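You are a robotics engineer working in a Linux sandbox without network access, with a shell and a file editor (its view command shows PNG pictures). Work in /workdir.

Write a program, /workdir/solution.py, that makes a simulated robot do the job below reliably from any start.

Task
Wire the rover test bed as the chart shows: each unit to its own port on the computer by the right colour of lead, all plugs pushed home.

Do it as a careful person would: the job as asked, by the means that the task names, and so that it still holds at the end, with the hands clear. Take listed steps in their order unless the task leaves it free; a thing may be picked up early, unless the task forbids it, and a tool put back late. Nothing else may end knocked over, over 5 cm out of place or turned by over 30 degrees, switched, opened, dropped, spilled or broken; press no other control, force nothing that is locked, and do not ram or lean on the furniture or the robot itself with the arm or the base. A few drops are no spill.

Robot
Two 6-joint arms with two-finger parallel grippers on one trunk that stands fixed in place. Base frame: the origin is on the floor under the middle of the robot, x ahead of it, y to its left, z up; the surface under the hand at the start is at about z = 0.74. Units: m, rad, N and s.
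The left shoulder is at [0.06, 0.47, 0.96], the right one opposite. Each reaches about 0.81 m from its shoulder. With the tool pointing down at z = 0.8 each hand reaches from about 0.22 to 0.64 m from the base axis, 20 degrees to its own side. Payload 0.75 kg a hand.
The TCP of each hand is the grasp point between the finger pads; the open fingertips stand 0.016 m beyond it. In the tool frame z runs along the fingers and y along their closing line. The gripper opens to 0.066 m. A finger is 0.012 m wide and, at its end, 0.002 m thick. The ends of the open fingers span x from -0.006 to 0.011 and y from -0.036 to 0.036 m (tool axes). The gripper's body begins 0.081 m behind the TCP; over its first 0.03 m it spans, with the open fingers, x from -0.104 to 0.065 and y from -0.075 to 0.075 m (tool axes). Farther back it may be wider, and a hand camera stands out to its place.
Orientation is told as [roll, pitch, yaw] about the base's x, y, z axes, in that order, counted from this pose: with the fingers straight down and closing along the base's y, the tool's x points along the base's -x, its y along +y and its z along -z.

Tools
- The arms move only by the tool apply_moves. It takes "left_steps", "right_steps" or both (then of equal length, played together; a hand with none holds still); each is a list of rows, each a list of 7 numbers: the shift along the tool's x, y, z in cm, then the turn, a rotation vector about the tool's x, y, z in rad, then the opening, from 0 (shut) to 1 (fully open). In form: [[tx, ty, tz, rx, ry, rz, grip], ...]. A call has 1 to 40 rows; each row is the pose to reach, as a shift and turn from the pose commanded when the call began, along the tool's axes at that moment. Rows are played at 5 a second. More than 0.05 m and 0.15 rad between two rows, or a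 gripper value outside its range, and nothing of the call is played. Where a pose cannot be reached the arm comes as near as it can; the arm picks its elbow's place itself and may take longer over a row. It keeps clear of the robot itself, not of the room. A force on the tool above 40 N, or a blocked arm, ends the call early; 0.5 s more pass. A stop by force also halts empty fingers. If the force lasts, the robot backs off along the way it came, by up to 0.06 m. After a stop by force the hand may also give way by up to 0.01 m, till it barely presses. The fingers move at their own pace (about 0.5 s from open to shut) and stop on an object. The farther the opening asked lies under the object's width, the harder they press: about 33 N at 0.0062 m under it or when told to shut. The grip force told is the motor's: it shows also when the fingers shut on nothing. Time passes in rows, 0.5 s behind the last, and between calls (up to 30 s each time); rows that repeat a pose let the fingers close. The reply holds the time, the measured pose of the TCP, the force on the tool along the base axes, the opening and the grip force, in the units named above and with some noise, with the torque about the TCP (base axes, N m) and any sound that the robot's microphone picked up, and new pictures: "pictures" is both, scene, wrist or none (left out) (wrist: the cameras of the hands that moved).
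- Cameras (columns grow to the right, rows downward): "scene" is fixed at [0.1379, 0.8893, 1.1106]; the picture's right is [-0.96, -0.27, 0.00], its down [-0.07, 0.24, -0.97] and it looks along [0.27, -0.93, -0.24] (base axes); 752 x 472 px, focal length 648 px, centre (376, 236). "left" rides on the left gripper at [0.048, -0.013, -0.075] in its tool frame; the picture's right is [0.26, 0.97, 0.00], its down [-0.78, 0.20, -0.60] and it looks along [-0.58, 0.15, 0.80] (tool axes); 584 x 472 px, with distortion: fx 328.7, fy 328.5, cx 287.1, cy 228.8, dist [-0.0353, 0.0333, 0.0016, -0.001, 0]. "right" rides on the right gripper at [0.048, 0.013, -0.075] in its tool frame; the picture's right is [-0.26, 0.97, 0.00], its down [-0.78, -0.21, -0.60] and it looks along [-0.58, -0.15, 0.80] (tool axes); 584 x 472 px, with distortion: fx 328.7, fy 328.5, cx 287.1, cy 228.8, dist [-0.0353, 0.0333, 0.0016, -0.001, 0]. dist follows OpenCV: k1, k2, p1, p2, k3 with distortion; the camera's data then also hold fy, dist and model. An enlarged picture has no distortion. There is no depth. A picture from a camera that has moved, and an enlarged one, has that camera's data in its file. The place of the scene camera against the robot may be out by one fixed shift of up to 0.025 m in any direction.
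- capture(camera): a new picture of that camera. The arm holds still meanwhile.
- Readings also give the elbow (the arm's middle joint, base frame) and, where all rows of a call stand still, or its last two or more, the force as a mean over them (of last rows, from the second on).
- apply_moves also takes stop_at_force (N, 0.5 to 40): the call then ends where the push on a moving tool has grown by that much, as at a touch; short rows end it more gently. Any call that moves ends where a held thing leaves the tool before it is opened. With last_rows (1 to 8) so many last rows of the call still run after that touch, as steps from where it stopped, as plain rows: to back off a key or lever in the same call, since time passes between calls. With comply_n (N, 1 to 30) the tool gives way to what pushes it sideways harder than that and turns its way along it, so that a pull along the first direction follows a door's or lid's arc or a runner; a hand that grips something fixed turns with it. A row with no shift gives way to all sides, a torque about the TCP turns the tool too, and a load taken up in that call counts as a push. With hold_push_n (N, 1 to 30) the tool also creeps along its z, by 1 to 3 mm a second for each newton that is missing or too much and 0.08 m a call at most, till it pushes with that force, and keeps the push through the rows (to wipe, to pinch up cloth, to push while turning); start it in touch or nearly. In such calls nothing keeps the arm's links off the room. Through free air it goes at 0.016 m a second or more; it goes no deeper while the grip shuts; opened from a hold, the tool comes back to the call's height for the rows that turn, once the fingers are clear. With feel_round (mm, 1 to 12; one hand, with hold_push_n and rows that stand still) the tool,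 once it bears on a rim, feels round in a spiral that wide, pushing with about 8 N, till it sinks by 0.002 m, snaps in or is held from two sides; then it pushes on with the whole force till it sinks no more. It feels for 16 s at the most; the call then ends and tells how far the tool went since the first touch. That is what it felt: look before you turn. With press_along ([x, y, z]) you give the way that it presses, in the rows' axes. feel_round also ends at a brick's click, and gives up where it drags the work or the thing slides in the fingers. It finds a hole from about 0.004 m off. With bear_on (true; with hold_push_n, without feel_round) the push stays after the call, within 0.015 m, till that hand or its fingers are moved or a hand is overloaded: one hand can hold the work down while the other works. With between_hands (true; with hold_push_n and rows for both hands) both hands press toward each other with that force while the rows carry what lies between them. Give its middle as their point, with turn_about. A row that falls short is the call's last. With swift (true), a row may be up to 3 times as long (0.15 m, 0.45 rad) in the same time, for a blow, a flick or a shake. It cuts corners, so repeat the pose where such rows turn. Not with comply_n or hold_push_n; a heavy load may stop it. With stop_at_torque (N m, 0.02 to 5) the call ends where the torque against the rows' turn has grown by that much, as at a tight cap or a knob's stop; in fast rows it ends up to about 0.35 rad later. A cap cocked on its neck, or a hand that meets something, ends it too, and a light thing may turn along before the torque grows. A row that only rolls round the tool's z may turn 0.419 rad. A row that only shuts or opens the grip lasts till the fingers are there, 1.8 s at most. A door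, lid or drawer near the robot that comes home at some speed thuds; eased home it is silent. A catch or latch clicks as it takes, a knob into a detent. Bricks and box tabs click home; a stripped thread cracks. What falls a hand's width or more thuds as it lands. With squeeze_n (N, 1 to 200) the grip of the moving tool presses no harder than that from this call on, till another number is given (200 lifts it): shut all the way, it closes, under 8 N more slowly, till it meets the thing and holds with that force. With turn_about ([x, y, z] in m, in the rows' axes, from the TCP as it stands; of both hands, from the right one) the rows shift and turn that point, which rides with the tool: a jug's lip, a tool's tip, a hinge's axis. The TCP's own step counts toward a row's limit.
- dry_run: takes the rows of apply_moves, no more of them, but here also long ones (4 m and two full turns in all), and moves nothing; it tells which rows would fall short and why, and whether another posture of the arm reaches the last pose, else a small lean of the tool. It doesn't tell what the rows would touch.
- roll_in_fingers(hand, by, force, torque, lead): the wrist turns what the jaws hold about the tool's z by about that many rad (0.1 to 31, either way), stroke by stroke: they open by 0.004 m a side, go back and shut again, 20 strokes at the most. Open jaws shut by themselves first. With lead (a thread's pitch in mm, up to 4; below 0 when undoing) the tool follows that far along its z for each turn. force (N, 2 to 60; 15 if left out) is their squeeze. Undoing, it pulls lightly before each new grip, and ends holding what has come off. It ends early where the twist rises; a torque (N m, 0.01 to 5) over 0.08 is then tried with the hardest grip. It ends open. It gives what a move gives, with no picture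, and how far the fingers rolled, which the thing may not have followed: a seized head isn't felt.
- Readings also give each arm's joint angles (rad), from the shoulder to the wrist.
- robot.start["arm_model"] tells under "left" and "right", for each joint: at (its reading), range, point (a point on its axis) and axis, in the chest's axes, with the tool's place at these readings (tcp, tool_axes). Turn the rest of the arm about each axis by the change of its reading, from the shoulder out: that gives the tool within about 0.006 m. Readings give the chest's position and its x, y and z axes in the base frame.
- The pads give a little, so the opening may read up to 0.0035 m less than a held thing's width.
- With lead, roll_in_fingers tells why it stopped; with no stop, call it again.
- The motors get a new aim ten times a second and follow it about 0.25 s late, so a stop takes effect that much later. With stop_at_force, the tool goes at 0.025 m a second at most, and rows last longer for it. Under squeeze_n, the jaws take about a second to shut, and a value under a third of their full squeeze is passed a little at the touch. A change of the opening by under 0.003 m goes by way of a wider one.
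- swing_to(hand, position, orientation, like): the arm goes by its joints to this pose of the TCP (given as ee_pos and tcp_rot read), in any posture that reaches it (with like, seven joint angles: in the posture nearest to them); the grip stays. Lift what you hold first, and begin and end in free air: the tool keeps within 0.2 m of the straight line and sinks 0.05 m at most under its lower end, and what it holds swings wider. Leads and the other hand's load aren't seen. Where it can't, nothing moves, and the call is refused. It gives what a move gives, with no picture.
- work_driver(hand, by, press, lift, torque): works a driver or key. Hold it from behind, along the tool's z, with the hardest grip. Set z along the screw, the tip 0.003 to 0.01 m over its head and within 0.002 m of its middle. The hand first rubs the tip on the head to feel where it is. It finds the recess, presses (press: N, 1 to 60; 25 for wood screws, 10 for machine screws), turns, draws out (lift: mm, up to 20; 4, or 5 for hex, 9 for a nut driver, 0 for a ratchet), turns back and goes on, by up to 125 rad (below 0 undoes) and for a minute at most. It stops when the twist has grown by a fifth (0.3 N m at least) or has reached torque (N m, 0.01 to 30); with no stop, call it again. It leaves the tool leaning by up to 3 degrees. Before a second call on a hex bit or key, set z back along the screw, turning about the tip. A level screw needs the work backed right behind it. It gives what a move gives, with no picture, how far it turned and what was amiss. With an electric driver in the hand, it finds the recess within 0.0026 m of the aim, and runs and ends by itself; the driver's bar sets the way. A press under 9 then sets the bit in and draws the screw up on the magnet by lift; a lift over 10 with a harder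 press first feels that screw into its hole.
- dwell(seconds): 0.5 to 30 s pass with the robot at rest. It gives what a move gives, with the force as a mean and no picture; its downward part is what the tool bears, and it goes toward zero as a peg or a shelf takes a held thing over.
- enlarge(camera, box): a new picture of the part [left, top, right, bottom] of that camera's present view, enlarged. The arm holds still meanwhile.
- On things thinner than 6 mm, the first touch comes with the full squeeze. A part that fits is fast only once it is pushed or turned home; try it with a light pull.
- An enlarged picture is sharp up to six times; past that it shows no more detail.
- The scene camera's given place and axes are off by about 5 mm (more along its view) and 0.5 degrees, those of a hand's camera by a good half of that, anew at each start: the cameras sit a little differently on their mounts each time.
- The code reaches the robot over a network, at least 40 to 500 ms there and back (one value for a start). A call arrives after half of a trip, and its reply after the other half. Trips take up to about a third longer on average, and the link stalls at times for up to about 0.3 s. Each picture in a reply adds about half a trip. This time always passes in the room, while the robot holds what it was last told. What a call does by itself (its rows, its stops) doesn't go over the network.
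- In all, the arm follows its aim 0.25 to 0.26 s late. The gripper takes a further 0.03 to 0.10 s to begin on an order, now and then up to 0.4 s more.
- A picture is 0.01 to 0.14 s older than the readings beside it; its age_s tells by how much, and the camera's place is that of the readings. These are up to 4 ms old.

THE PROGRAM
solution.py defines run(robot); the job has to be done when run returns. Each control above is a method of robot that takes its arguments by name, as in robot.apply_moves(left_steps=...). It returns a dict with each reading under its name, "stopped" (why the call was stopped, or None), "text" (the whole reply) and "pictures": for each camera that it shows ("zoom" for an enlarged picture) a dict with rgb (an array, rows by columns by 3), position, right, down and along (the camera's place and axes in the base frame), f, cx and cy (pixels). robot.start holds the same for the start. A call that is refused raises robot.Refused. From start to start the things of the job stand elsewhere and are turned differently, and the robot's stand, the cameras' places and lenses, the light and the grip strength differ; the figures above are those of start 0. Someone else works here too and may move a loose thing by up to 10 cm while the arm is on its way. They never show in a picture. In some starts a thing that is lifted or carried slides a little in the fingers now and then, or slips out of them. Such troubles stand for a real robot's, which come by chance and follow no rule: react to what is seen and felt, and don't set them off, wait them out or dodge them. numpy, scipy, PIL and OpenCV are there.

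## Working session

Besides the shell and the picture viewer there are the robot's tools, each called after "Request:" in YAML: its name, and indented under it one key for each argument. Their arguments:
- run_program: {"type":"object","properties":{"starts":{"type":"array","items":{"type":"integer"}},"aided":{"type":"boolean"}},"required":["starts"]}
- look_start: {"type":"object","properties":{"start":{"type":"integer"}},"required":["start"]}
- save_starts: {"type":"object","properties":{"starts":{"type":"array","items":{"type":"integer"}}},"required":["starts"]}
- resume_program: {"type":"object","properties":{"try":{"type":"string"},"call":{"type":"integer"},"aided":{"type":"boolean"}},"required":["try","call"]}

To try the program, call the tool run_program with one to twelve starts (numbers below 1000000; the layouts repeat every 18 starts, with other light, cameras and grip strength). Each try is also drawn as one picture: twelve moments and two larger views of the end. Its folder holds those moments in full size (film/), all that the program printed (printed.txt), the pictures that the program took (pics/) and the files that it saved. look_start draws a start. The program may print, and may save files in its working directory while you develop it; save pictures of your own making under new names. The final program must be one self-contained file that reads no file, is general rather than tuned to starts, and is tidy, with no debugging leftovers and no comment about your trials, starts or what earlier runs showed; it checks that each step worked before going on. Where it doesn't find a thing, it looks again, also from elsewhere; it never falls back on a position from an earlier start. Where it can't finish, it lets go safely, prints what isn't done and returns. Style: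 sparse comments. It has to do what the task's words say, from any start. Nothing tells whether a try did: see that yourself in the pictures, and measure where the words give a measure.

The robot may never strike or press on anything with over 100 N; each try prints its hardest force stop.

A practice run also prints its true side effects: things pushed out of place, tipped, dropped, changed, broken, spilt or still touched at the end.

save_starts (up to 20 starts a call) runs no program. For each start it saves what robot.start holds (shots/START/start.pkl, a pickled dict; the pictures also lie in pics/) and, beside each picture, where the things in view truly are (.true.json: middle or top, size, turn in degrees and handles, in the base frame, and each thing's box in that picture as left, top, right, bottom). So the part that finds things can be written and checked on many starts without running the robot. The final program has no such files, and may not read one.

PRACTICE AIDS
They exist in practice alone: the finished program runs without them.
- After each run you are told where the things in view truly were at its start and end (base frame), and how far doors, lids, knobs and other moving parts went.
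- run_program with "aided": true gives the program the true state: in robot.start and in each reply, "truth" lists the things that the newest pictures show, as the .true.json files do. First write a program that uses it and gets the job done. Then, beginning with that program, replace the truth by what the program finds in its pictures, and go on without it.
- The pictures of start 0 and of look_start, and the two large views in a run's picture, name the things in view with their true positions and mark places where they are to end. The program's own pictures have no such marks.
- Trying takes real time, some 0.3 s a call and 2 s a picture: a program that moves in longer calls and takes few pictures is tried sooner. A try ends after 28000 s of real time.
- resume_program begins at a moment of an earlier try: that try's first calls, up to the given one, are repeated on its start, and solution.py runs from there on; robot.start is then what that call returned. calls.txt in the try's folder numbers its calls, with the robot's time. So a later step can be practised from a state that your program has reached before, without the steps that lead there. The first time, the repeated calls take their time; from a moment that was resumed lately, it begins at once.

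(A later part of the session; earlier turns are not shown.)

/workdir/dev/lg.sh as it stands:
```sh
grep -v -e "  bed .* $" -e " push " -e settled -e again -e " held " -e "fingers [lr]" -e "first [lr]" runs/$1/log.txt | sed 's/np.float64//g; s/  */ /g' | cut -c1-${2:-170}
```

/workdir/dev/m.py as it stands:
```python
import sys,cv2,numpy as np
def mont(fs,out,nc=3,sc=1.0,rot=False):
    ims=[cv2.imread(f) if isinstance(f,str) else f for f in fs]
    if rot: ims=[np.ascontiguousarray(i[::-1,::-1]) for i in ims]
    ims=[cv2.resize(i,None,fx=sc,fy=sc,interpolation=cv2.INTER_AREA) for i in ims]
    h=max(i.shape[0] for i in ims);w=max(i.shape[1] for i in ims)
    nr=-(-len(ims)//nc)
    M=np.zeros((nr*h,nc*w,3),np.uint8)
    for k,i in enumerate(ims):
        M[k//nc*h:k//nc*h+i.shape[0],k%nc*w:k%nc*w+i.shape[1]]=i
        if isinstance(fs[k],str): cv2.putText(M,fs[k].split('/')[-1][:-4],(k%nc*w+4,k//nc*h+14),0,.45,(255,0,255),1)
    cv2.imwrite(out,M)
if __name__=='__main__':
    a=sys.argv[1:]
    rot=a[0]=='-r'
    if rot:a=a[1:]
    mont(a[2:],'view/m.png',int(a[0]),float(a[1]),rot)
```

Request:
run_program:
  starts: [62,35,36,37,49,58,61,80,53,54,38,41]

```text
start 62: the program ran to its end; ended at 277 s after 225 calls; force stops 0; side effects: none; picture: runs/024_start62/film.png
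truly, at the start (base frame, m): blue lead middle [0.372, -0.136, 0.743]; blue plug middle [0.448, -0.064, 0.747], turned -71.0 degrees; blue plug middle [0.491, -0.187, 0.747], turned -71.0 degrees; red lead middle [0.261, 0.133, 0.743]; red plug middle [0.338, 0.224, 0.747], turned -73.0 degrees; red plug middle [0.376, 0.099, 0.747], turned -74.0 degrees; green lead middle [0.317, -0.15, 0.744]; green plug middle [0.438, -0.126, 0.747], turned -114.0 degrees; green plug middle [0.384, -0.245, 0.747], turned -114.0 degrees; yellow lead middle [0.265, 0.003, 0.743]; yellow plug middle [0.379, 0.042, 0.747], turned -104.0 degrees; yellow plug middle [0.347, -0.084, 0.747], turned -104.0 degrees
truly, at the end (base frame, m): blue lead middle [0.376, -0.138, 0.743]; blue plug middle [0.449, -0.064, 0.747], turned -71.0 degrees; blue plug middle [0.5, -0.199, 0.747], turned -79.0 degrees; red lead middle [0.448, 0.139, 0.767]; red plug middle [0.521, 0.275, 0.78], turned -90.0 degrees; red plug middle [0.521, 0.003, 0.78], turned -90.0 degrees; green lead middle [0.445, -0.197, 0.756]; green plug middle [0.524, -0.153, 0.749], turned -171.0 degrees; green plug middle [0.381, -0.293, 0.747], turned -170.0 degrees; yellow lead middle [0.421, -0.145, 0.763]; yellow plug middle [0.52, -0.089, 0.78], turned -90.0 degrees; yellow plug middle [0.52, -0.2, 0.78], turned -91.0 degrees
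A step did not work: there is no clear way.
A step did not work: a pose is out of reach.
A step did not work: a pose is out of reach.
A step did not work: a pose is out of reach.
A step did not work: a pose is out of reach.
A step did not work: a pose is out of reach.
A step did not work: a pose is out of reach.
A step did not work: a pose is out of reach.
A step did not work: a pose is out of reach.
A step did not work: a pose is out of reach.
A step did not work: a pose is out of reach.
A step did not work: a pose is out of reach.
A step did not work: a pose is out of reach.
A step did not work: a pose is out of reach.
A step did not work: a pose is out of reach.
A step did not work: a pose is out of reach.
A step did not work: a pose is out of reach.
A step did not work: a pose is out of reach.
A step did not work: a pose is out of reach.
A step did not work: a pose is out of reach.
A step did not work: a pose is out of reach.
A step did not work: a pose is out of reach.
A step did not work: a pose is out of reach.
A step did not work: a pose is out of reach.
A step did not work: a pose is out of reach.
A step did not work: a pose is out of reach.
A step did not work: a pose is out of reach.
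A step did not work: a pose is out of reach.
A step did not work: a pose is out of reach.
A step did not work: a pose is out of reach.
A step did not work: a pose is out of reach.
Not done: the blue plug is not home in CAMERA on the camera.
Not done: the blue plug is not home in CAMERA on the computer.
Not done: the green plug is not home in RADIO on the computer.
Not done: the green plug is not home in RADIO on the radio.
4 plugged 459 s real 49 cpu

start 35: the program ran to its end; ended at 1032 s after 486 calls; force stops 7, the hardest at 48 N; side effects: none; picture: runs/024_start35/film.png
truly, at the start (base frame, m): blue lead middle [0.32, -0.132, 0.743]; blue plug middle [0.412, -0.054, 0.747], turned -82.0 degrees; blue plug middle [0.431, -0.183, 0.747], turned -82.0 degrees; red lead middle [0.388, 0.199, 0.743]; red plug middle [0.506, 0.211, 0.747], turned -117.0 degrees; red plug middle [0.448, 0.095, 0.747], turned -118.0 degrees; green lead middle [0.381, -0.29, 0.743]; green plug middle [0.5, -0.3, 0.747], turned -128.0 degrees; green plug middle [0.421, -0.402, 0.747], turned -128.0 degrees; yellow lead middle [0.319, 0.096, 0.744]; yellow plug middle [0.413, 0.171, 0.747], turned -84.0 degrees; yellow plug middle [0.425, 0.041, 0.747], turned -85.0 degrees; wiring chart middle [0.76, 0.063, 0.873], turned -90.0 degrees
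truly, at the end (base frame, m): blue lead middle [0.423, 0.106, 0.756]; blue plug middle [0.522, 0.16, 0.779], turned -90.0 degrees; blue plug middle [0.522, 0.049, 0.78], turned -90.0 degrees; red lead middle [0.45, 0.139, 0.763]; red plug middle [0.521, 0.275, 0.78], turned -90.0 degrees; red plug middle [0.521, 0.003, 0.78], turned -90.0 degrees; green lead middle [0.381, -0.29, 0.743]; green plug middle [0.5, -0.3, 0.747], turned -128.0 degrees; green plug middle [0.421, -0.402, 0.747], turned -128.0 degrees; yellow lead middle [0.274, -0.095, 0.743]; yellow plug middle [0.246, 0.056, 0.747], turned 0.0 degrees; yellow plug middle [0.397, -0.089, 0.747], turned -42.0 degrees
A step did not work: the yellow plug does not lie as it was seen.
A step did not work: the yellow plug does not lie as it was seen.
A step did not work: the green cable is not where it was seen.
A step did not work: the arm was stopped on its way.
A step did not work: the arm was stopped on its way.
A step did not work: the arm was stopped on its way.
A step did not work: the arm was stopped on its way.
A step did not work: the yellow cable is not where it was seen.
A step did not work: the arm was stopped on its way.
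A step did not work: the yellow cable is not where it was seen.
A step did not work: the yellow cable is not where it was seen.
A step did not work: the arm was stopped on its way.
A step did not work: the arm was stopped on its way.
Not done: the yellow plug is not home in DRIVE on the computer.
Not done: the yellow plug is not home in MOTOR on the motor.
Not done: the green plug is not home in RADIO on the computer.
Not done: the green plug is not home in RADIO on the radio.
4 plugged 1455 s real 291 cpu

start 36: the program ran to its end; ended at 653 s after 483 calls; force stops 0; side effects: none; picture: runs/024_start36/film.png
truly, at the start (base frame, m): blue lead middle [0.254, -0.024, 0.746]; blue plug middle [0.343, 0.059, 0.747], turned -80.0 degrees; blue plug middle [0.367, -0.069, 0.747], turned -79.0 degrees; red lead middle [0.314, 0.267, 0.743]; red plug middle [0.426, 0.31, 0.747], turned -102.0 degrees; red plug middle [0.399, 0.183, 0.747], turned -102.0 degrees; green lead middle [0.324, -0.081, 0.743]; green plug middle [0.431, -0.028, 0.747], turned -97.0 degrees; green plug middle [0.416, -0.157, 0.747], turned -97.0 degrees; yellow lead middle [0.261, 0.072, 0.743]; yellow plug middle [0.358, 0.142, 0.747], turned -87.0 degrees; yellow plug middle [0.364, 0.012, 0.747], turned -87.0 degrees
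truly, at the end (base frame, m): blue lead middle [0.371, 0.198, 0.761]; blue plug middle [0.472, 0.26, 0.78], turned -90.0 degrees; blue plug middle [0.472, 0.149, 0.78], turned -90.0 degrees; red lead middle [0.398, 0.24, 0.765]; red plug middle [0.471, 0.375, 0.78], turned -90.0 degrees; red plug middle [0.471, 0.103, 0.78], turned -91.0 degrees; green lead middle [0.398, -0.075, 0.764]; green plug middle [0.47, 0.056, 0.78], turned -86.0 degrees; green plug middle [0.47, -0.214, 0.78], turned -91.0 degrees; yellow lead middle [0.38, -0.044, 0.76]; yellow plug middle [0.47, 0.012, 0.78], turned -93.0 degrees; yellow plug middle [0.47, -0.101, 0.78], turned -88.0 degrees
The green plug is not home in RADIO on the radio.
The red plug is not home in POWER on the computer.
The green plug is not home in RADIO on the computer.
The yellow plug is not home in MOTOR on the motor.
The green plug is not home in RADIO on the computer.
The green plug is not home in RADIO on the radio.
All eight plugs are home.
8 plugged 1090 s real 108 cpu

start 37: the program ran to its end; ended at 477 s after 354 calls; force stops 0; side effects: none; picture: runs/024_start37/film.png
truly, at the start (base frame, m): blue lead middle [0.299, -0.107, 0.744]; blue plug middle [0.361, -0.003, 0.747], turned -61.0 degrees; blue plug middle [0.421, -0.119, 0.747], turned -65.0 degrees; red lead middle [0.305, 0.34, 0.743]; red plug middle [0.425, 0.344, 0.747], turned -121.0 degrees; red plug middle [0.358, 0.233, 0.747], turned -121.0 degrees; green lead middle [0.334, -0.118, 0.743]; green plug middle [0.441, -0.055, 0.747], turned -92.0 degrees; green plug middle [0.425, -0.187, 0.747], turned -88.0 degrees; yellow lead middle [0.334, 0.144, 0.743]; yellow plug middle [0.425, 0.23, 0.747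], turned -83.0 degrees; yellow plug middle [0.44, 0.1, 0.747], turned -83.0 degrees
truly, at the end (base frame, m): blue lead middle [0.422, 0.153, 0.761]; blue plug middle [0.522, 0.21, 0.78], turned -90.0 degrees; blue plug middle [0.522, 0.099, 0.78], turned -90.0 degrees; red lead middle [0.448, 0.189, 0.767]; red plug middle [0.521, 0.325, 0.78], turned -90.0 degrees; red plug middle [0.521, 0.053, 0.78], turned -90.0 degrees; green lead middle [0.447, -0.129, 0.771]; green plug middle [0.52, 0.007, 0.78], turned -88.0 degrees; green plug middle [0.52, -0.265, 0.781], turned -90.0 degrees; yellow lead middle [0.422, -0.104, 0.76]; yellow plug middle [0.521, -0.039, 0.78], turned -90.0 degrees; yellow plug middle [0.521, -0.15, 0.78], turned -89.0 degrees
The yellow plug is not home in MOTOR on the motor.
All eight plugs are home.
8 plugged 762 s real 74 cpu

start 49: the program ran to its end; ended at 544 s after 338 calls; force stops 0; side effects: none; picture: runs/024_start49/film.png
truly, at the start (base frame, m): blue lead middle [0.305, 0.046, 0.743]; blue plug middle [0.425, 0.055, 0.747], turned -118.0 degrees; blue plug middle [0.364, -0.059, 0.747], turned -118.0 degrees; red lead middle [0.324, 0.391, 0.743]; red plug middle [0.428, 0.452, 0.747], turned -93.0 degrees; red plug middle [0.422, 0.322, 0.747], turned -93.0 degrees; green lead middle [0.391, -0.156, 0.743]; green plug middle [0.503, -0.117, 0.747], turned -104.0 degrees; green plug middle [0.472, -0.243, 0.747], turned -104.0 degrees; yellow lead middle [0.334, 0.202, 0.743]; yellow plug middle [0.436, 0.265, 0.747], turned -91.0 degrees; yellow plug middle [0.433, 0.135, 0.747], turned -91.0 degrees
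truly, at the end (base frame, m): blue lead middle [0.422, 0.201, 0.76]; blue plug middle [0.522, 0.26, 0.78], turned -90.0 degrees; blue plug middle [0.522, 0.149, 0.78], turned -89.0 degrees; red lead middle [0.447, 0.239, 0.771]; red plug middle [0.521, 0.375, 0.78], turned -90.0 degrees; red plug middle [0.521, 0.103, 0.78], turned -91.0 degrees; green lead middle [0.448, -0.079, 0.767]; green plug middle [0.52, 0.057, 0.78], turned -89.0 degrees; green plug middle [0.52, -0.214, 0.78], turned -91.0 degrees; yellow lead middle [0.422, -0.043, 0.761]; yellow plug middle [0.521, 0.011, 0.78], turned -90.0 degrees; yellow plug middle [0.521, -0.1, 0.78], turned -90.0 degrees
A step did not work: another lead lies between the fingers.
All eight plugs are home.
8 plugged 852 s real 78 cpu

start 58: the program ran to its end; ended at 638 s after 366 calls; force stops 0; side effects: none; picture: runs/024_start58/film.png
truly, at the start (base frame, m): blue lead middle [0.381, 0.017, 0.743]; blue plug middle [0.487, 0.074, 0.747], turned -94.0 degrees; blue plug middle [0.478, -0.056, 0.747], turned -94.0 degrees; red lead middle [0.345, 0.218, 0.743]; red plug middle [0.432, 0.299, 0.747], turned -80.0 degrees; red plug middle [0.455, 0.171, 0.747], turned -80.0 degrees; green lead middle [0.284, -0.148, 0.743]; green plug middle [0.325, -0.036, 0.747], turned -53.0 degrees; green plug middle [0.403, -0.141, 0.747], turned -53.0 degrees; yellow lead middle [0.277, 0.157, 0.744]; yellow plug middle [0.377, 0.224, 0.747], turned -89.0 degrees; yellow plug middle [0.378, 0.094, 0.747], turned -89.0 degrees
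truly, at the end (base frame, m): blue lead middle [0.422, 0.204, 0.76]; blue plug middle [0.522, 0.26, 0.78], turned -90.0 degrees; blue plug middle [0.523, 0.149, 0.78], turned -90.0 degrees; red lead middle [0.447, 0.239, 0.771]; red plug middle [0.521, 0.375, 0.78], turned -89.0 degrees; red plug middle [0.521, 0.103, 0.78], turned -90.0 degrees; green lead middle [0.448, -0.078, 0.766]; green plug middle [0.52, 0.057, 0.78], turned -89.0 degrees; green plug middle [0.52, -0.215, 0.78], turned -91.0 degrees; yellow lead middle [0.422, -0.044, 0.761]; yellow plug middle [0.521, 0.011, 0.78], turned -90.0 degrees; yellow plug middle [0.521, -0.1, 0.78], turned -90.0 degrees
The red plug is not home in BATTERY on the battery.
The blue plug is not home in CAMERA on the computer.
All eight plugs are home.
8 plugged 893 s real 89 cpu

start 61: the program ran to its end; ended at 516 s after 383 calls; force stops 0; side effects: none; picture: runs/024_start61/film.png
truly, at the start (base frame, m): blue lead middle [0.3, -0.064, 0.744]; blue plug middle [0.338, 0.06, 0.747], turned -48.0 degrees; blue plug middle [0.424, -0.069, 0.747], turned -57.0 degrees; red lead middle [0.364, 0.335, 0.743]; red plug middle [0.408, 0.446, 0.747], turned -54.0 degrees; red plug middle [0.483, 0.34, 0.747], turned -54.0 degrees; green lead middle [0.286, -0.067, 0.743]; green plug middle [0.399, -0.023, 0.747], turned -96.0 degrees; green plug middle [0.372, -0.148, 0.747], turned -101.0 degrees; yellow lead middle [0.346, 0.265, 0.744]; yellow plug middle [0.464, 0.279, 0.747], turned -117.0 degrees; yellow plug middle [0.408, 0.162, 0.747], turned -117.0 degrees
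truly, at the end (base frame, m): blue lead middle [0.421, 0.201, 0.76]; blue plug middle [0.522, 0.26, 0.78], turned -90.0 degrees; blue plug middle [0.522, 0.149, 0.78], turned -90.0 degrees; red lead middle [0.447, 0.239, 0.77]; red plug middle [0.521, 0.375, 0.78], turned -90.0 degrees; red plug middle [0.521, 0.103, 0.78], turned -91.0 degrees; green lead middle [0.447, -0.078, 0.771]; green plug middle [0.52, 0.057, 0.78], turned -89.0 degrees; green plug middle [0.52, -0.214, 0.78], turned -91.0 degrees; yellow lead middle [0.422, -0.044, 0.76]; yellow plug middle [0.521, 0.011, 0.78], turned -90.0 degrees; yellow plug middle [0.521, -0.1, 0.78], turned -90.0 degrees
The yellow plug is not home in MOTOR on the motor.
The blue plug is not home in CAMERA on the camera.
The green plug is not home in RADIO on the radio.
All eight plugs are home.
8 plugged 838 s real 84 cpu

start 80: the program ran to its end; ended at 1175 s after 687 calls; force stops 0; side effects: none; picture: runs/024_start80/film.png
truly, at the start (base frame, m): blue lead middle [0.372, -0.136, 0.743]; blue plug middle [0.448, -0.064, 0.747], turned -71.0 degrees; blue plug middle [0.491, -0.187, 0.747], turned -71.0 degrees; red lead middle [0.26, 0.133, 0.743]; red plug middle [0.338, 0.224, 0.747], turned -73.0 degrees; red plug middle [0.376, 0.099, 0.747], turned -74.0 degrees; green lead middle [0.317, -0.15, 0.744]; green plug middle [0.438, -0.126, 0.747], turned -114.0 degrees; green plug middle [0.384, -0.245, 0.747], turned -114.0 degrees; yellow lead middle [0.265, 0.003, 0.743]; yellow plug middle [0.379, 0.042, 0.747], turned -104.0 degrees; yellow plug middle [0.347, -0.084, 0.747], turned -104.0 degrees
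truly, at the end (base frame, m): blue lead middle [0.434, 0.05, 0.761]; blue plug middle [0.522, 0.16, 0.78], turned 90.0 degrees; blue plug middle [0.324, 0.039, 0.749], turned 102.0 degrees; red lead middle [0.452, 0.145, 0.758]; red plug middle [0.521, 0.275, 0.78], turned -89.0 degrees; red plug middle [0.519, 0.004, 0.78], turned -92.0 degrees; green lead middle [0.45, -0.176, 0.787]; green plug middle [0.52, -0.043, 0.78], turned -88.0 degrees; green plug middle [0.52, -0.314, 0.78], turned -91.0 degrees; yellow lead middle [0.451, -0.106, 0.782]; yellow plug middle [0.521, -0.089, 0.78], turned -90.0 degrees; yellow plug middle [0.518, -0.199, 0.78], turned -92.0 degrees
A step did not work: the plug does not sit well in the fingers.
A step did not work: the green plug is not seen well.
A step did not work: another lead lies between the fingers.
A step did not work: another lead lies between the fingers.
A step did not work: the plug lay on its side.
A step did not work: the plug lay on its side.
A step did not work: the plug lay on its side.
A step did not work: the plug lay on its side.
A step did not work: a pose is out of reach.
A step did not work: the plug lay on its side.
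A step did not work: the plug lay on its side.
A step did not work: the plug lay on its side.
A step did not work: the plug lay on its side.
Not done: the blue plug is not home in CAMERA on the computer.
7 plugged 1869 s real 179 cpu

start 53: the program ran to its end; ended at 453 s after 327 calls; force stops 0; side effects: none; picture: runs/024_start53/film.png
truly, at the start (base frame, m): blue lead middle [0.32, -0.132, 0.743]; blue plug middle [0.412, -0.054, 0.747], turned -82.0 degrees; blue plug middle [0.431, -0.183, 0.747], turned -82.0 degrees; red lead middle [0.388, 0.199, 0.743]; red plug middle [0.506, 0.211, 0.747], turned -117.0 degrees; red plug middle [0.448, 0.095, 0.747], turned -118.0 degrees; green lead middle [0.381, -0.29, 0.743]; green plug middle [0.5, -0.3, 0.747], turned -128.0 degrees; green plug middle [0.421, -0.402, 0.747], turned -128.0 degrees; yellow lead middle [0.319, 0.096, 0.744]; yellow plug middle [0.413, 0.171, 0.747], turned -84.0 degrees; yellow plug middle [0.425, 0.041, 0.747], turned -85.0 degrees; wiring chart middle [0.76, 0.063, 0.873], turned -90.0 degrees
truly, at the end (base frame, m): blue lead middle [0.422, 0.104, 0.762]; blue plug middle [0.522, 0.16, 0.781], turned -90.0 degrees; blue plug middle [0.522, 0.049, 0.781], turned -90.0 degrees; red lead middle [0.448, 0.139, 0.768]; red plug middle [0.52, 0.275, 0.78], turned -89.0 degrees; red plug middle [0.52, 0.003, 0.781], turned -90.0 degrees; green lead middle [0.447, -0.179, 0.771]; green plug middle [0.52, -0.043, 0.78], turned -89.0 degrees; green plug middle [0.52, -0.315, 0.78], turned -90.0 degrees; yellow lead middle [0.422, -0.143, 0.759]; yellow plug middle [0.521, -0.089, 0.78], turned -90.0 degrees; yellow plug middle [0.521, -0.2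, 0.78], turned -90.0 degrees
The yellow plug is not home in MOTOR on the motor.
All eight plugs are home.
8 plugged 718 s real 57 cpu

start 54: the program ran to its end; ended at 596 s after 404 calls; force stops 0; side effects: none; picture: runs/024_start54/film.png
truly, at the start (base frame, m): blue lead middle [0.254, -0.024, 0.746]; blue plug middle [0.343, 0.059, 0.747], turned -80.0 degrees; blue plug middle [0.367, -0.069, 0.747], turned -79.0 degrees; red lead middle [0.314, 0.267, 0.743]; red plug middle [0.426, 0.31, 0.747], turned -102.0 degrees; red plug middle [0.399, 0.183, 0.747], turned -102.0 degrees; green lead middle [0.324, -0.081, 0.743]; green plug middle [0.431, -0.028, 0.747], turned -97.0 degrees; green plug middle [0.416, -0.157, 0.747], turned -97.0 degrees; yellow lead middle [0.261, 0.072, 0.743]; yellow plug middle [0.358, 0.142, 0.747], turned -87.0 degrees; yellow plug middle [0.364, 0.012, 0.747], turned -87.0 degrees
truly, at the end (base frame, m): blue lead middle [0.372, 0.192, 0.762]; blue plug middle [0.472, 0.26, 0.78], turned -90.0 degrees; blue plug middle [0.472, 0.149, 0.78], turned -89.0 degrees; red lead middle [0.398, 0.24, 0.765]; red plug middle [0.471, 0.375, 0.78], turned -90.0 degrees; red plug middle [0.471, 0.103, 0.78], turned -91.0 degrees; green lead middle [0.401, -0.076, 0.76]; green plug middle [0.47, 0.057, 0.78], turned -90.0 degrees; green plug middle [0.47, -0.214, 0.78], turned -93.0 degrees; yellow lead middle [0.373, -0.042, 0.758]; yellow plug middle [0.47, 0.011, 0.779], turned -89.0 degrees; yellow plug middle [0.471, -0.1, 0.78], turned -91.0 degrees
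The yellow plug is not home in DRIVE on the computer.
The blue plug is not home in CAMERA on the computer.
The green plug is not home in RADIO on the radio.
All eight plugs are home.
8 plugged 990 s real 99 cpu

start 38: the program ran to its end; ended at 552 s after 340 calls; force stops 0; side effects: none; picture: runs/024_start38/film.png
truly, at the start (base frame, m): blue lead middle [0.281, -0.103, 0.743]; blue plug middle [0.398, -0.073, 0.747], turned -108.0 degrees; blue plug middle [0.358, -0.197, 0.747], turned -108.0 degrees; red lead middle [0.341, 0.311, 0.743]; red plug middle [0.457, 0.343, 0.747], turned -108.0 degrees; red plug middle [0.417, 0.219, 0.747], turned -108.0 degrees; green lead middle [0.344, -0.332, 0.743]; green plug middle [0.461, -0.315, 0.747], turned -115.0 degrees; green plug middle [0.408, -0.433, 0.747], turned -115.0 degrees; yellow lead middle [0.275, 0.071, 0.743]; yellow plug middle [0.353, 0.162, 0.747], turned -73.0 degrees; yellow plug middle [0.39, 0.038, 0.747], turned -73.0 degrees
truly, at the end (base frame, m): blue lead middle [0.371, 0.104, 0.761]; blue plug middle [0.472, 0.16, 0.78], turned -91.0 degrees; blue plug middle [0.472, 0.049, 0.78], turned -91.0 degrees; red lead middle [0.398, 0.139, 0.765]; red plug middle [0.471, 0.275, 0.78], turned -89.0 degrees; red plug middle [0.471, 0.003, 0.78], turned -90.0 degrees; green lead middle [0.397, -0.179, 0.771]; green plug middle [0.47, -0.043, 0.78], turned -89.0 degrees; green plug middle [0.47, -0.315, 0.78], turned -90.0 degrees; yellow lead middle [0.372, -0.146, 0.759]; yellow plug middle [0.471, -0.089, 0.78], turned -90.0 degrees; yellow plug middle [0.471, -0.2, 0.78], turned -90.0 degrees
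The yellow plug is not home in DRIVE on the computer.
The red plug is not home in BATTERY on the battery.
All eight plugs are home.
8 plugged 817 s real 62 cpu

start 41: the program ran to its end; ended at 639 s after 488 calls; force stops 0; side effects: none; picture: runs/024_start41/film.png
truly, at the start (base frame, m): blue lead middle [0.329, -0.165, 0.744]; blue plug middle [0.402, -0.068, 0.747], turned -70.0 degrees; blue plug middle [0.447, -0.19, 0.747], turned -69.0 degrees; red lead middle [0.28, 0.11, 0.743]; red plug middle [0.357, 0.202, 0.747], turned -73.0 degrees; red plug middle [0.395, 0.078, 0.747], turned -73.0 degrees; green lead middle [0.375, -0.314, 0.743]; green plug middle [0.469, -0.24, 0.747], turned -85.0 degrees; green plug middle [0.481, -0.37, 0.747], turned -85.0 degrees; yellow lead middle [0.361, -0.063, 0.743]; yellow plug middle [0.448, 0.019, 0.747], turned -80.0 degrees; yellow plug middle [0.471, -0.109, 0.747], turned -80.0 degrees
truly, at the end (base frame, m): blue lead middle [0.422, 0.106, 0.761]; blue plug middle [0.523, 0.16, 0.78], turned -90.0 degrees; blue plug middle [0.523, 0.049, 0.78], turned -90.0 degrees; red lead middle [0.448, 0.139, 0.766]; red plug middle [0.521, 0.275, 0.78], turned -90.0 degrees; red plug middle [0.521, 0.003, 0.78], turned -91.0 degrees; green lead middle [0.413, -0.144, 0.756]; green plug middle [0.52, -0.043, 0.781], turned -91.0 degrees; green plug middle [0.457, -0.302, 0.747], turned -144.0 degrees; yellow lead middle [0.421, -0.142, 0.76]; yellow plug middle [0.521, -0.089, 0.78], turned -89.0 degrees; yellow plug middle [0.521, -0.2, 0.78], turned -91.0 degrees
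sed (row 2 steps farther than a row can; nothing moved).
While letting go: a move was refused (row 2 steps farther than a row can; nothing moved).
A step did not work: a move was refused (row 3 steps farther than a row can; nothing moved).
While letting go: a move was refused (row 2 steps farther than a row can; nothing moved).
While letting go: a move was refused (row 2 steps farther than a row can; nothing moved).
While letting go: a move was refused (row 2 steps farther than a row can; nothing moved).
While letting go: a move was refused (row 2 steps farther than a row can; nothing moved).
A step did not work: a move was refused (row 3 steps farther than a row can; nothing moved).
While letting go: a move was refused (row 2 steps farther than a row can; nothing moved).
While letting go: a move was refused (row 2 steps farther than a row can; nothing moved).
While letting go: a move was refused (row 2 steps farther than a row can; nothing moved).
While letting go: a move was refused (row 2 steps farther than a row can; nothing moved).
A step did not work: a move was refused (row 3 steps farther than a row can; nothing moved).
While letting go: a move was refused (row 2 steps farther than a row can; nothing moved).
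While letting go: a move was refused (row 2 steps farther than a row can; nothing moved).
While letting go: a move was refused (row 2 steps farther than a row can; nothing moved).
While letting go: a move was refused (row 2 steps farther than a row can; nothing moved).
A step did not work: a move was refused (row 3 steps farther than a row can; nothing moved).
While letting go: a move was refused (row 2 steps farther than a row can; nothing moved).
While letting go: a move was refused (row 2 steps farther than a row can; nothing moved).
While letting go: a move was refused (row 2 steps farther than a row can; nothing moved).
While letting go: a move was refused (row 2 steps farther than a row can; nothing moved).
A step did not work: a move was refused (row 3 steps farther than a row can; nothing moved).
While letting go: a move was refused (row 2 steps farther than a row can; nothing moved).
While letting go: a move was refused (row 2 steps farther than a row can; nothing moved).
While letting go: a move was refused (row 2 steps farther than a row can; nothing moved).
While letting go: a move was refused (row 2 steps farther than a row can; nothing moved).
Not done: the green plug is not home in RADIO on the radio.
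7 plugged 934 s real 75 cpu
```

```bash
cd /workdir; echo == 62; grep -n -m1 "TROUBLE" runs/024_start62/log.txt; grep -m2 -B14 "TROUBLE" runs/024_start62/log.txt | cut -c1-170; echo == 41;  grep -m3 -B12 "TROUBLE" runs/024_start41/log.txt | cut -c1-330; grep -h STOP runs/024*/log.txt | cut -c1-200 | head -20
```

```text
== 62
106: TROUBLE there is no clear way
#48   bed left 1 113 0.91 [-0.1 -0.2 -0.1] [-0.  -0.1 -0. ] 
   settled [-6.9  0.3 -0.9  0.1  0.2 -0.2] [-2.8 -0.1 -0.5] [ 1.   1.   1.   2.2 -0.9 -1.7]
   push 0.30 [-6.4  0.5  0.   0.2  0.3  0.2] [-6.3  9.4  2.2] 
   push 1.50 [-2.9  0.7 -0.4  0.2  0.1  0.6] [-9.9  8.1  5.4] 
   push 4 [-2.4  0.8 -0.4  0.7  0.1  0.1] [-14.9  13.3   2.6] 
   push 7 [-2.   0.9 -0.5  0.5  0.1  0.2] [-15.4   9.6  -0.2] 
   push 10 [ 2.3  1.1 -0.7  0.5 -0.1 -0.1] [-20.6  11.1   3. ] snap
#49   bed left 4 331 0.74 [-1.   0.2  0.4] [-0.1  0.2 -0. ] 
#50   bed right 4 290 0.80 [-1.5 -1.4 -2.2] [ 0.3 -0.2 -0. ] 
 survey 213.00 b(-29,-181,11) b(-74,-39,22) g(-18,-122,97) g(-156,-291,-80) []
#51   bed right 3 275 0.93 [-825.6 1068.  -197.6] [-6.8  5.5 -5.7] 
#52   inspect POWER right 75 0.99 [-0.5  0.   0.  -0.3  2.   0.8] 23
 order {'blue': 24.0, 'green': 42.0} b-39>180:0.4 b-181>69:13.0 b-39>69:16.0 g-122>-23:0.0
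 plan blue 180 right 1.12 lean 33 twist 0 (-74,-39,22) None  
 TROUBLE there is no clear way
 TROUBLE a pose is out of reach
== 41
   push 10 [ 0.9 -3.7 -1.4 -1.7 -0.1 -0.3] [-30.2 -16.3   8.3] snap
#116   bed left 4 246 0.73 [-0.8 -0.2  1.4] [0.1 0.1 0.1] 
#117   bed right 4 225 0.68 [-0.9 -0.8 -1.1] [-0.4  0.5  0.4] 
 survey 588.90 g(-44,-352,6) []
#118   bed right 1 187 1.00 [ 0.3  0.7 -2.1] [-0.  -0.1 -0. ] 
#119   inspect RADIO right 62 0.82 [-0.9  0.1  0.1 -0.5  3.7  0.2] -23
 order {'green': 12.0} g-352>-295:0.0
 plan green -295 right 0.60 lean 45 twist 0 (-44,-352,6) None  
 STOP 21 None ["right hand out of reach, approached as far as the arm can: row 17 (row 17: the arm can't take that pose from this posture; short by 0.014 m and 0.035 rad)"]
#120   bed right 1 121 0.82 [3.2 3.6 1. ] [ 0.9  0.  -0.3] 
#121   NOTFOUND
#122   near [0.29, 0.23, 0.25, 0.23, 0.23, 0.28, 0.16] 16 [ 2.5 -5.   1.6  1.9  3.2  9.5] [ -41.4 -357.1    8.6    0.8    3.6   15.7]
 TROUBLE the green plug is not where it was seen
 TROUBLE a move was refused (row 3 steps farther than a row can; nothing moved)
 TROUBLE a move was refused (row 3 steps farther than a row can; nothing moved)
 STOP 5 stopped in row 5 (right hand): the force on the tool passed its limit at 48 N (the readings are from after the stop); the commanded pose is now the measured one []
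 STOP 15 stopped in row 15 (right hand): the force on the tool passed its limit at 40 N (the readings are from after the stop); the commanded pose is now the measured one []
 STOP 15 stopped in row 13 (right hand): the force on the tool passed its limit at 45 N (the readings are from after the stop); the commanded pose is now the measured one []
 STOP 5 stopped in row 5 (right hand): the force on the tool passed its limit at 46 N (the readings are from after the stop); the commanded pose is now the measured one []
 STOP 16 stopped in row 16 (right hand): the force on the tool passed its limit at 40 N (the readings are from after the stop); the commanded pose is now the measured one []
 STOP 16 stopped in row 16 (right hand): the force on the tool passed its limit at 40 N (the readings are from after the stop); the commanded pose is now the measured one []
 STOP 15 stopped in row 15 (right hand): the force on the tool passed its limit at 43 N (the readings are from after the stop); the commanded pose is now the measured one []
 STOP 18 None ["right hand out of reach, approached as far as the arm can: row 16 (row 16: the arm would meet the robot's body; short by 0.005 m and 0.017 rad)"]
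 STOP 21 None ["right hand out of reach, approached as far as the arm can: row 17 (row 17: the arm can't take that pose from this posture; short by 0.014 m and 0.035 rad)"]
```

```bash
cd /workdir; grep -v "push\|held\|order\|inspect\|bed left" runs/024_start35/log.txt | head -70 | cut -c1-170
```

```text
#1 fingers left 0.91 [ 2.8  1.  -0.2  0.2  0.  -0.3]
#2 first left 249 0.93 3 [524.1 -19.9 736.5  -2.1   3.2   0.2]
#5 fingers right 1.00 [-1.4 -4.3 -3.4  0.1  0.2 -0.2]
#6 first right 276 1.00 3 [543.4 -43.5 733.2  -3.4   0.5  -1.7]
#7   bed right 2 187 1.00 [-2.9 -6.1 -2.4] [-1.3  0.4 -0.6] 
#8   bed right 1 120 0.99 [-0.5 -0.2  0.4] [ 0.2 -0.3 -0.2] 
#10   bed right 1 460 0.88 [-1.1  3.   0.6] [0.7 0.2 0.4] 
 survey 36.40 r(-16,225,-26) r(-75,107,-30) b(-93,-159,11) b(-111,-32,8) y(-96,62,2) y(-107,190,3) g(-103,-391,-36) g(-24,-289,-39) []
 plan blue 180 left 1.36 lean 39 twist 0 (-111,-32,8) None  
   hover [ 1.1  0.  -0.5  1.5  0.7  0.4]
 plan blue 180 left 1.71 lean 33 twist -20 (-110,-32,9) None  
#12   near [0.99] 107 [ 1.  -1.2  0.1 -1.3 -0.7 -0.6] [-108.5  -32.7    6.8   -0.2    0.3    8. ]
   grip [-0.9  0.1 -0.8] 16.10 [ 2.1 -5.2  0.3]
   tow 180.00 (-108,-120,-71) 0.09
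   settled [-6.3  0.6 -1.8 -0.1 -0.   0.3] [-2.5  0.1  0.4] [ 0.7  0.6  1.6 -0.6  0.6  1.2]
#18   bed right 3 428 0.88 [-2.6  1.4 -0.2] [ 0.2 -0.7  0.1] 
 survey 82.30 r(-17,225,-26) r(-75,107,-30) b(-113,-114,-67) y(-107,190,4) y(-96,63,7) g(-24,-286,-38) g(-106,-393,-36) []
 plan blue 69 left 0.17 lean 39 twist 0 (-113,-114,-67) None  
   hover [-0.7  6.3 -0.9  3.3 -5.3 -2.5]
#22   near [1.0] 99 [-0.5 -0.1  0.1 -2.   0.7 -0.3] [-107.6 -110.4    6.    -0.    -0.   -70. ]
   grip [ 0.1  0.9 -0.5] 16.10 [-5.8  8.2  2.8]
   settled [-5.9 -0.1  0.2 -0.   0.1 -0.1] [-2.3 -0.3 -0.5] [ 0.9  0.9  1.3 -0.7  0.7  1.4]
#28   bed right 1 391 0.86 [-43.7 -30.   12.3] [-0.2  1.9  0. ] 
 EXTRA red 0.47(-75,106,-31) 0.50(-16,225,-25) 0.43(-132,68,-31) 0.34(-77,180,-31) (-17,225,-26) (-75,107,-30)
 EXTRA blue 0.43(-35,172,-7) 0.44(-33,56,-5)
 EXTRA yellow 0.49(-106,187,0) 0.50(-153,23,1) 0.31(-164,150,-3) 0.26(-45,-287,88) 0.24(-10,-290,-175) (-107,190,4)
 EXTRA green 0.14(-25,-293,-47) 0.57(-160,-427,-37) 0.49(-81,-324,-37) (-24,-286,-38) (-106,-393,-36)
 EXTRA red 0.58(-73,107,-29) 0.60(-15,224,-27) 0.47(-131,71,-34) 0.36(-75,181,-34) (-16,225,-25) (-75,106,-31)
 EXTRA blue 0.46(-35,172,-3)
 EXTRA yellow 0.61(-106,191,6) 0.47(-94,61,5) 0.45(-164,153,6) (-153,23,1) (-106,187,0)
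 survey 129.40 r(-15,224,-27) r(-73,107,-29) y(-106,191,6) y(-94,61,5) g(-160,-427,-37) g(-81,-324,-37) []
 plan yellow -180 left 9.86 lean 18 twist 0 (-94,61,5) (-86,-1,-5)  
   hover [-0.3  2.3 -0.3  2.9  0.4  0.1]
   parting -6 [4.0, 4.0, 0.0, 0.0, 0.0]
#32   near [1.0] 127 [ 0.5 -0.5 -0.3 -1.6 -0.4 -0.4] [-94.3  62.8   5.8  -0.4   0.1   5. ]
   grip [ 0.3 -0.3  0.5] 15.80 [-1.7  2.6  2.9]
#33   caught [0 0 0]
#35   bed right 4 70 0.42 [0. 0. 0.] [0. 0. 0.] POOR
 survey 174.70 r(-15,225,-27) r(-74,108,-29) y(-106,192,15) y(-87,-2,-4) g(-122,-410,-37) g(-41,-303,-41) []
 plan yellow -180 left 10.53 lean 18 twist 0 (-87,-2,-4) (-152,25,-22)  
   hover [ 0.5  0.3 -1.2  1.6  0.6 -2.5]
#39   near [1.0] 114 [ 0.8 -0.3  0.  -2.   0.3 -0.4] [-86.1  -2.    5.8  -0.2   0.9  -7.2]
   grip [ 0.2 -0.8  0.8] 15.80 [-2.   1.4  0.2]
#41   bed right 4 70 0.42 [0. 0. 0.] [0. 0. 0.] POOR
 EXTRA yellow 0.47(-151,26,-16) 0.51(-106,187,6) 0.33(-8,-354,-86) 0.28(-6,-262,71) (-106,192,15) (-152,25,-22)
 EXTRA green 0.21(-23,-290,-39) 0.58(-128,-409,-35) 0.53(-48,-303,-40) (-122,-410,-37) (-41,-303,-41)
 survey 207.80 r(-17,226,-26) r(-76,110,-29) y(-108,193,12) y(-151,26,-16) g(-128,-409,-35) g(-48,-303,-40) []
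 plan yellow -180 left 10.94 lean 18 twist 0 (-151,26,-16) (-189,-8,-36)  
   hover [ 0.5 -0.1 -1.1  0.9 -0.2 -1.2]
#45   near [1.0] 113 [ 0.6 -0.2 -0.3 -1.4 -0.5 -0.2] [-150.1   25.4    5.6   -0.2    0.2  -17.5]
   grip [-1.  -0.2  0.8] 15.80 [-2.8  3.   1.4]
#47   bed right 4 77 0.47 [0. 0. 0.] [0. 0. 0.] POOR
 EXTRA yellow 0.40(-189,-10,-40) 0.40(-107,189,8) 0.32(-9,-353,-88) 0.30(-6,-261,72) (-108,193,12) (-189,-8,-36)
 EXTRA green 0.16(-25,-291,-46) 0.57(-128,-409,-37) 0.55(-48,-303,-38) (-128,-409,-35) (-48,-303,-40)
 survey 241.60 r(-17,226,-26) r(-76,110,-29) y(-108,193,11) y(-189,-10,-40) g(-128,-409,-37) g(-48,-303,-38) []
 plan yellow -180 left 13.09 lean 18 twist 0 (-108,193,11) (-127,16,-76)  
   hover [ 1.4 -1.2 -0.  -0.8  0.5 -0.1]
   parting 0 [4.0, 4.0, 4.0, 4.0, 0.0]
#51   near [1.0] 125 [ 0.6 -0.  -0.7  0.1  0.5 -2.3] [-105.8  191.9    5.8   -0.4    1.5    9. ]
   grip [-0.8 -0.2 -0.1] 15.80 [ 4.  -4.   0.5]
#52   caught [0 0 0]
#54   bed right 4 74 0.45 [0. 0. 0.] [0. 0. 0.] POOR
 EXTRA yellow 0.45(-189,-11,-44) 0.47(-124,18,-74) 0.34(-8,-353,-85) 0.32(-5,-260,73) (-189,-10,-40) (-127,16,-76)
 EXTRA green 0.11(-26,-292,-48) 0.57(-129,-409,-37) 0.55(-48,-302,-39) (-128,-409,-37) (-48,-303,-38)
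 survey 285.00 r(-17,225,-26) r(-75,107,-29) y(-124,18,-74) y(-189,-11,-44) g(-129,-409,-37) g(-48,-302,-39) []
 plan yellow -180 left 12.54 lean 18 twist 0 (-189,-11,-44) (-152,-35,-20)  
   hover [ 0.1  3.1 -0.2  7.5 -0.8  3.8]
#58   near [1.0] 113 [ 0.7  0.1 -0.7 -0.2  0.4  0. ] [-186.    -9.4    5.4    0.2    0.9  -40. ]
   grip [-0.7  0.3  0.1] 15.80 [-3.5  5.9  1.4]
#60   bed right 4 74 0.45 [0. 0. 0.] [0. 0. 0.] POOR
```

```bash
cd /workdir; ls runs/024_start41/film | tail -1; tail -n 400 runs/024_start41/calls.txt | grep -n -m12 " 59[0-9]\.\| 60[0-9]\."; python3 dev/m.py 3 1 runs/024_start41/dbg/117.jpg runs/024_start41/dbg/120.jpg runs/024_start41/film/11*.png
```

```text
11_639s.png
361:361 590.0 s capture
362:362 592.0 s enlarge
363:363 596.9 s apply_moves
364:364 597.2 s capture
```

View /workdir/view/m.png

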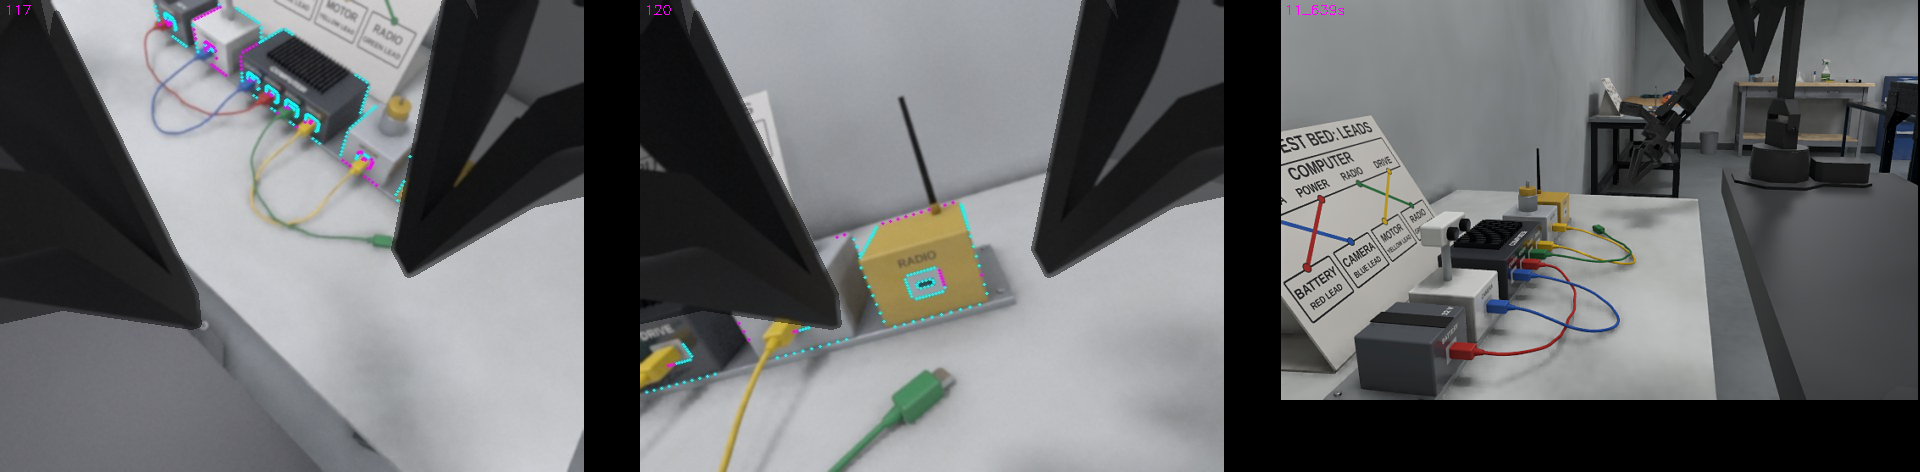

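```bash
cd /workdir; sh dev/lg.sh 024_start80 150 | grep -v "inspect\|order\|hover\|caught\|parting" | sed -n 1,95p
```

```text
 survey 40.50 r(-182,245,13) r(-146,123,18) b(-76,-42,19) b(-33,-163,20) y(-176,-69,-15) y(-142,57,-17) g(-85,-114,-25) g(-137,-228,-20) []
 plan yellow -180 right 0.00 lean 33 twist 0 (-176,-69,-15) None 
#14 near [0.96] 82 [ 1. 0.4 -1.3 1.4 -0.8 0.5] [-173.8 -68.2 5.7 0.3 0.3 -14.5]
 grip [ 0.9 -0.7 0.3] 16.40 [-0.7 0.5 4.7]
 tow -180.00 (-141,59,-12) 0.17
 survey 94.20 r(-182,247,14) r(-146,125,17) b(-10,-247,50) b(-81,-38,70) y(-141,66,61) g(-59,-284,-108) g(-144,-284,-73) []
 plan yellow -69 right 0.06 lean 33 twist 0 (-141,66,61) None 
#25 near [1.0] 118 [ 0.5 0.1 -0.9 0.3 0. 0.3] [-140.9 67.3 6. 0.3 0.3 61.3]
 grip [ 0.5 -1.2 -0.9] 15.90 [-3.5 -4.2 1.7]
 survey 153.50 r(-182,246,13) r(-146,125,19) b(-27,-270,-130) b(-85,-37,75) g(-59,-284,-109) g(-144,-284,-73) []
 plan red 23 left 0.08 lean 36 twist 0 (-146,125,19) None 
#36 near [1.0] 105 [ 0.6 -0.7 -0.6 -1.4 -0.1 -0.6] [-144.7 122.8 6.5 -0. -0. 15.5]
 grip [-0.7 1.1 -0.6] 15.90 [-0.2 -0.2 2.5]
 tow 23.00 (-182,246,13) 0.05
 survey 203.20 r(-182,252,66) b(-88,-39,75) b(-9,-257,56) g(-146,-284,-74) g(-64,-289,-111) []
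 plan red 295 left 0.10 lean 27 twist 0 (-182,252,66) None 
#45 no bed
#46 near [1.0] 106 [ 0.5 -0.4 -1.2 1. 2.3 0.5] [-184.4 252.3 5.1 -0.5 1.1 69.4]
 grip [-0.4 0.4 -0.5] 15.90 [-0.2 0.2 3.5]
 survey 251.50 b(-87,-37,74) b(-15,-255,44) g(-146,-282,-73) g(-65,-288,-112) []
 plan blue 180 right 6.37 lean 24 twist -20 (-15,-255,44) (-198,-74,-81) 
#56 near [0.95] 114 [-1.2 -1.4 -1.6 1. -0.4 -0.1] [ -10.4 -252.8 3.6 0.7 -1.1 53.1]
 grip [-6.5 3. -1.8] 15.90 [-13.2 -1.7 5.9]
 survey 302.70 b(-88,-28,49) b(-183,-64,-100) g(-71,-274,-106) g(-163,-277,-82) []
 plan blue 180 right 1.64 lean 18 twist 0 (-88,-28,49) (-151,57,-12) 
#63 near [1.0] 125 [-1.1 0.5 0.5 4.5 -2.5 1. ] [-89. -29.5 5.8 1.4 -1.8 48.9]
 grip [-0.7 -0.1 0.2] 15.90 [-4.7 -3.7 4. ]
 survey 346.40 b(-147,72,42) g(-192,-164,-74) g(-105,-201,-101) ['blue']
 plan green -295 right 0.18 lean 27 twist 0 (-192,-164,-74) None 
#69 no bed
#70 near [1.0] 109 [ 1.5 0.6 -1.6 0.6 0.1 0.1] [-194.7 -165.3 5.2 0.8 1.5 -73.3]
 grip [1. 0.1 0.5] 15.90 [-0.7 0.4 3.6]
 tow -295.00 (-105,-201,-101) 4.27
 survey 395.10 b(-145,-31,61) g(-82,-207,-75) ['blue']
 plan green -23 right 0.00 lean 33 twist 0 (-82,-207,-75) None 
#80 near [1.0] 98 [ 3. 2.9 -1.6 0.2 0.2 2.5] [ -76.7 -208.2 5.5 0.7 0.7 -73.4]
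 grip [0.4 4.6 4.2] 15.90 [2.1 2. 9.5]
#82 NOHELD
 TROUBLE the plug does not sit well in the fingers
 survey 446.10 b(-137,-13,70) b(-190,-37,25) g(-123,2,87) []
 plan green -23 right 4.83 lean 30 twist -20 (-123,2,87) None 
#88 near [0.46, 0.37, 0.47, 0.44, 0.45, 0.47, 0.34] 59 [ 2.4 0.9 -0. -33.7 0.7 1.1] [-108.3 18.1 6.6 -33.1 -24.2 71.1]
 TROUBLE the green plug is not seen well
 survey 475.80 b(-191,-38,25) b(-138,-12,71) g(-134,-2,92) []
 plan green -23 right 17.95 lean 0 twist 0 (-134,-186,40) (-249,-282,40) CABLE hook 
 grip [-1.1 -1.1 -0. ] 0.00 [-0.9 0.9 5.6]
#94 hooked [-255.2 -289.3 5.7] [ 5. 2. -2.1]
 EXTRA blue 0.37(-191,-80,-4) 0.41(-143,-38,51) (-191,-38,25)
 survey 506.30 b(-191,-80,-4) b(-142,-38,51) g(-189,-168,26) []
 plan green -23 right 0.97 lean 33 twist 0 (-189,-168,26) None 
#100 near [0.97] 104 [ -4.9 0.9 4.6 1.7 -17.8 1.8] [-188.9 -168.8 13.9 4.4 -16.4 23.2]
 grip [-0.3 0.1 -0.1] 15.90 [-1.7 -2.6 3.2]
 TROUBLE another lead lies between the fingers
 survey 541.50 b(-193,-82,-1) b(-142,-38,52) g(-188,-168,27) []
 plan green -23 right 0.98 lean 33 twist 0 (-188,-168,27) None 
#107 near [0.94] 101 [ -5.7 -0.1 6.1 -1. -16.4 -1.7] [-186.7 -169.7 14.3 3.9 -16.4 20.5]
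 grip [ 0.5 -0.9 -0.1] 15.90 [0.5 0.8 0. ]
 TROUBLE another lead lies between the fingers
 survey 576.80 b(-195,-84,6) b(-144,-40,55) g(-185,-173,22) []
 plan green -23 right 1.66 lean 11 twist 0 (-247,-227,82) (-260,-316,82) CABLE draw 
 cable 20 0.19 2.21
 grip [-0. -0.2 0.2] 1.40 [-2.2 -1.7 6.6]
 drawn 1.40 [ 3.1 1.3 -2.7]
 survey 604.20 b(-267,-196,59) b(-144,-40,54) g(-228,-230,54) []
 plan green -23 right 3.62 lean 0 twist 0 (-228,-230,54) (-124,-227,64) 
#117 near [0.97] 116 [ 1.5 6.1 2.4 -0.8 -7.7 3.8] [-231.8 -223.8 10.3 3.4 -8.7 56.6]
 grip [-0.1 0.4 -0.4] 15.90 [-1.6 -0.2 1.8]
 survey 639.10 b(-178,-211,93) b(-144,-39,56) g(-112,-240,32) []
 plan green -23 right 0.24 lean 39 twist 0 (-112,-240,32) None 
#124 near [1.0] 123 [ -6.5 7.5 3.5 0.9 -19.3 5.5] [-117.6 -235.7 15.2 11.6 -16. 34.3]
 grip [ 0.3 -1.6 -1. ] 15.90 [ 1.1 0.3 -0.4]
 NOSNAP
 survey 714.10 b(-151,-162,4) b(-147,-35,81) []
 plan blue 180 right 1.47 lean 18 twist 0 (-147,-35,81) (-151,1,6) 
#139 near [0.99] 122 [ 1.7 0.4 -1.3 -0.9 0.8 1. ] [-147.2 -34.8 4.8 -1.1 0.4 81.7]
 grip [0. 0.8 0.9] 15.90 [-4.7 -3.7 2.5]
 survey 751.20 b(-155,12,78) b(-157,-159,71) []
 plan blue 180 right 2.33 lean 18 twist 0 (-155,12,78) (-86,-2,-10) 
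#146 near [1.0] 112 [ 1. 0.3 -0.9 0.4 2.1 1. ] [-156.8 13.3 4.8 -2. 0.8 81.6]
 grip [-0.3 -1.2 -0.2] 15.90 [-4.2 -4.7 0.9]
 survey 782.30 b(-157,-159,67) b(-88,11,36) []
 plan blue 180 left 2.87 lean 33 twist -20 (-88,11,36) None 
 plan blue 180 left 3.86 lean 33 twist -30 (-87,10,37) None 
#152 near [1.0] 104 [ 1. -0.1 -0.1 -0.1 -1.7 1.2] [-85.9 10.9 6.2 -0.1 -0.8 38.5]
 grip [0.3 0.1 0.6] 15.90 [-2.1 4. 1.8]
 tow 305.00 (-115,7,-67) 1.98
 survey 828.00 b(-190,30,133) []
 plan blue 69 right 1.82 lean 18 twist 0 (-190,30,133) (-121,-10,-48) 
#161 no bed
#162 near [0.57, 0.64, 0.53, 0.44, 0.42, 0.73, 1.0] 111 [-2.6 1.4 0.9 86.6 3.8 -1.5] [-191.4 26.1 7.2 42.6 94.5 98.5]
 grip [ 0.9 0.6 -0.5] 12.90 [-6. -6.5 2. ]
 TROUBLE the plug lay on its side
 survey 857.60 b(-187,42,109) []
 plan blue 69 right 2.40 lean 18 twist 0 (-187,42,109) (-158,-42,-61) 
#167 no bed
```

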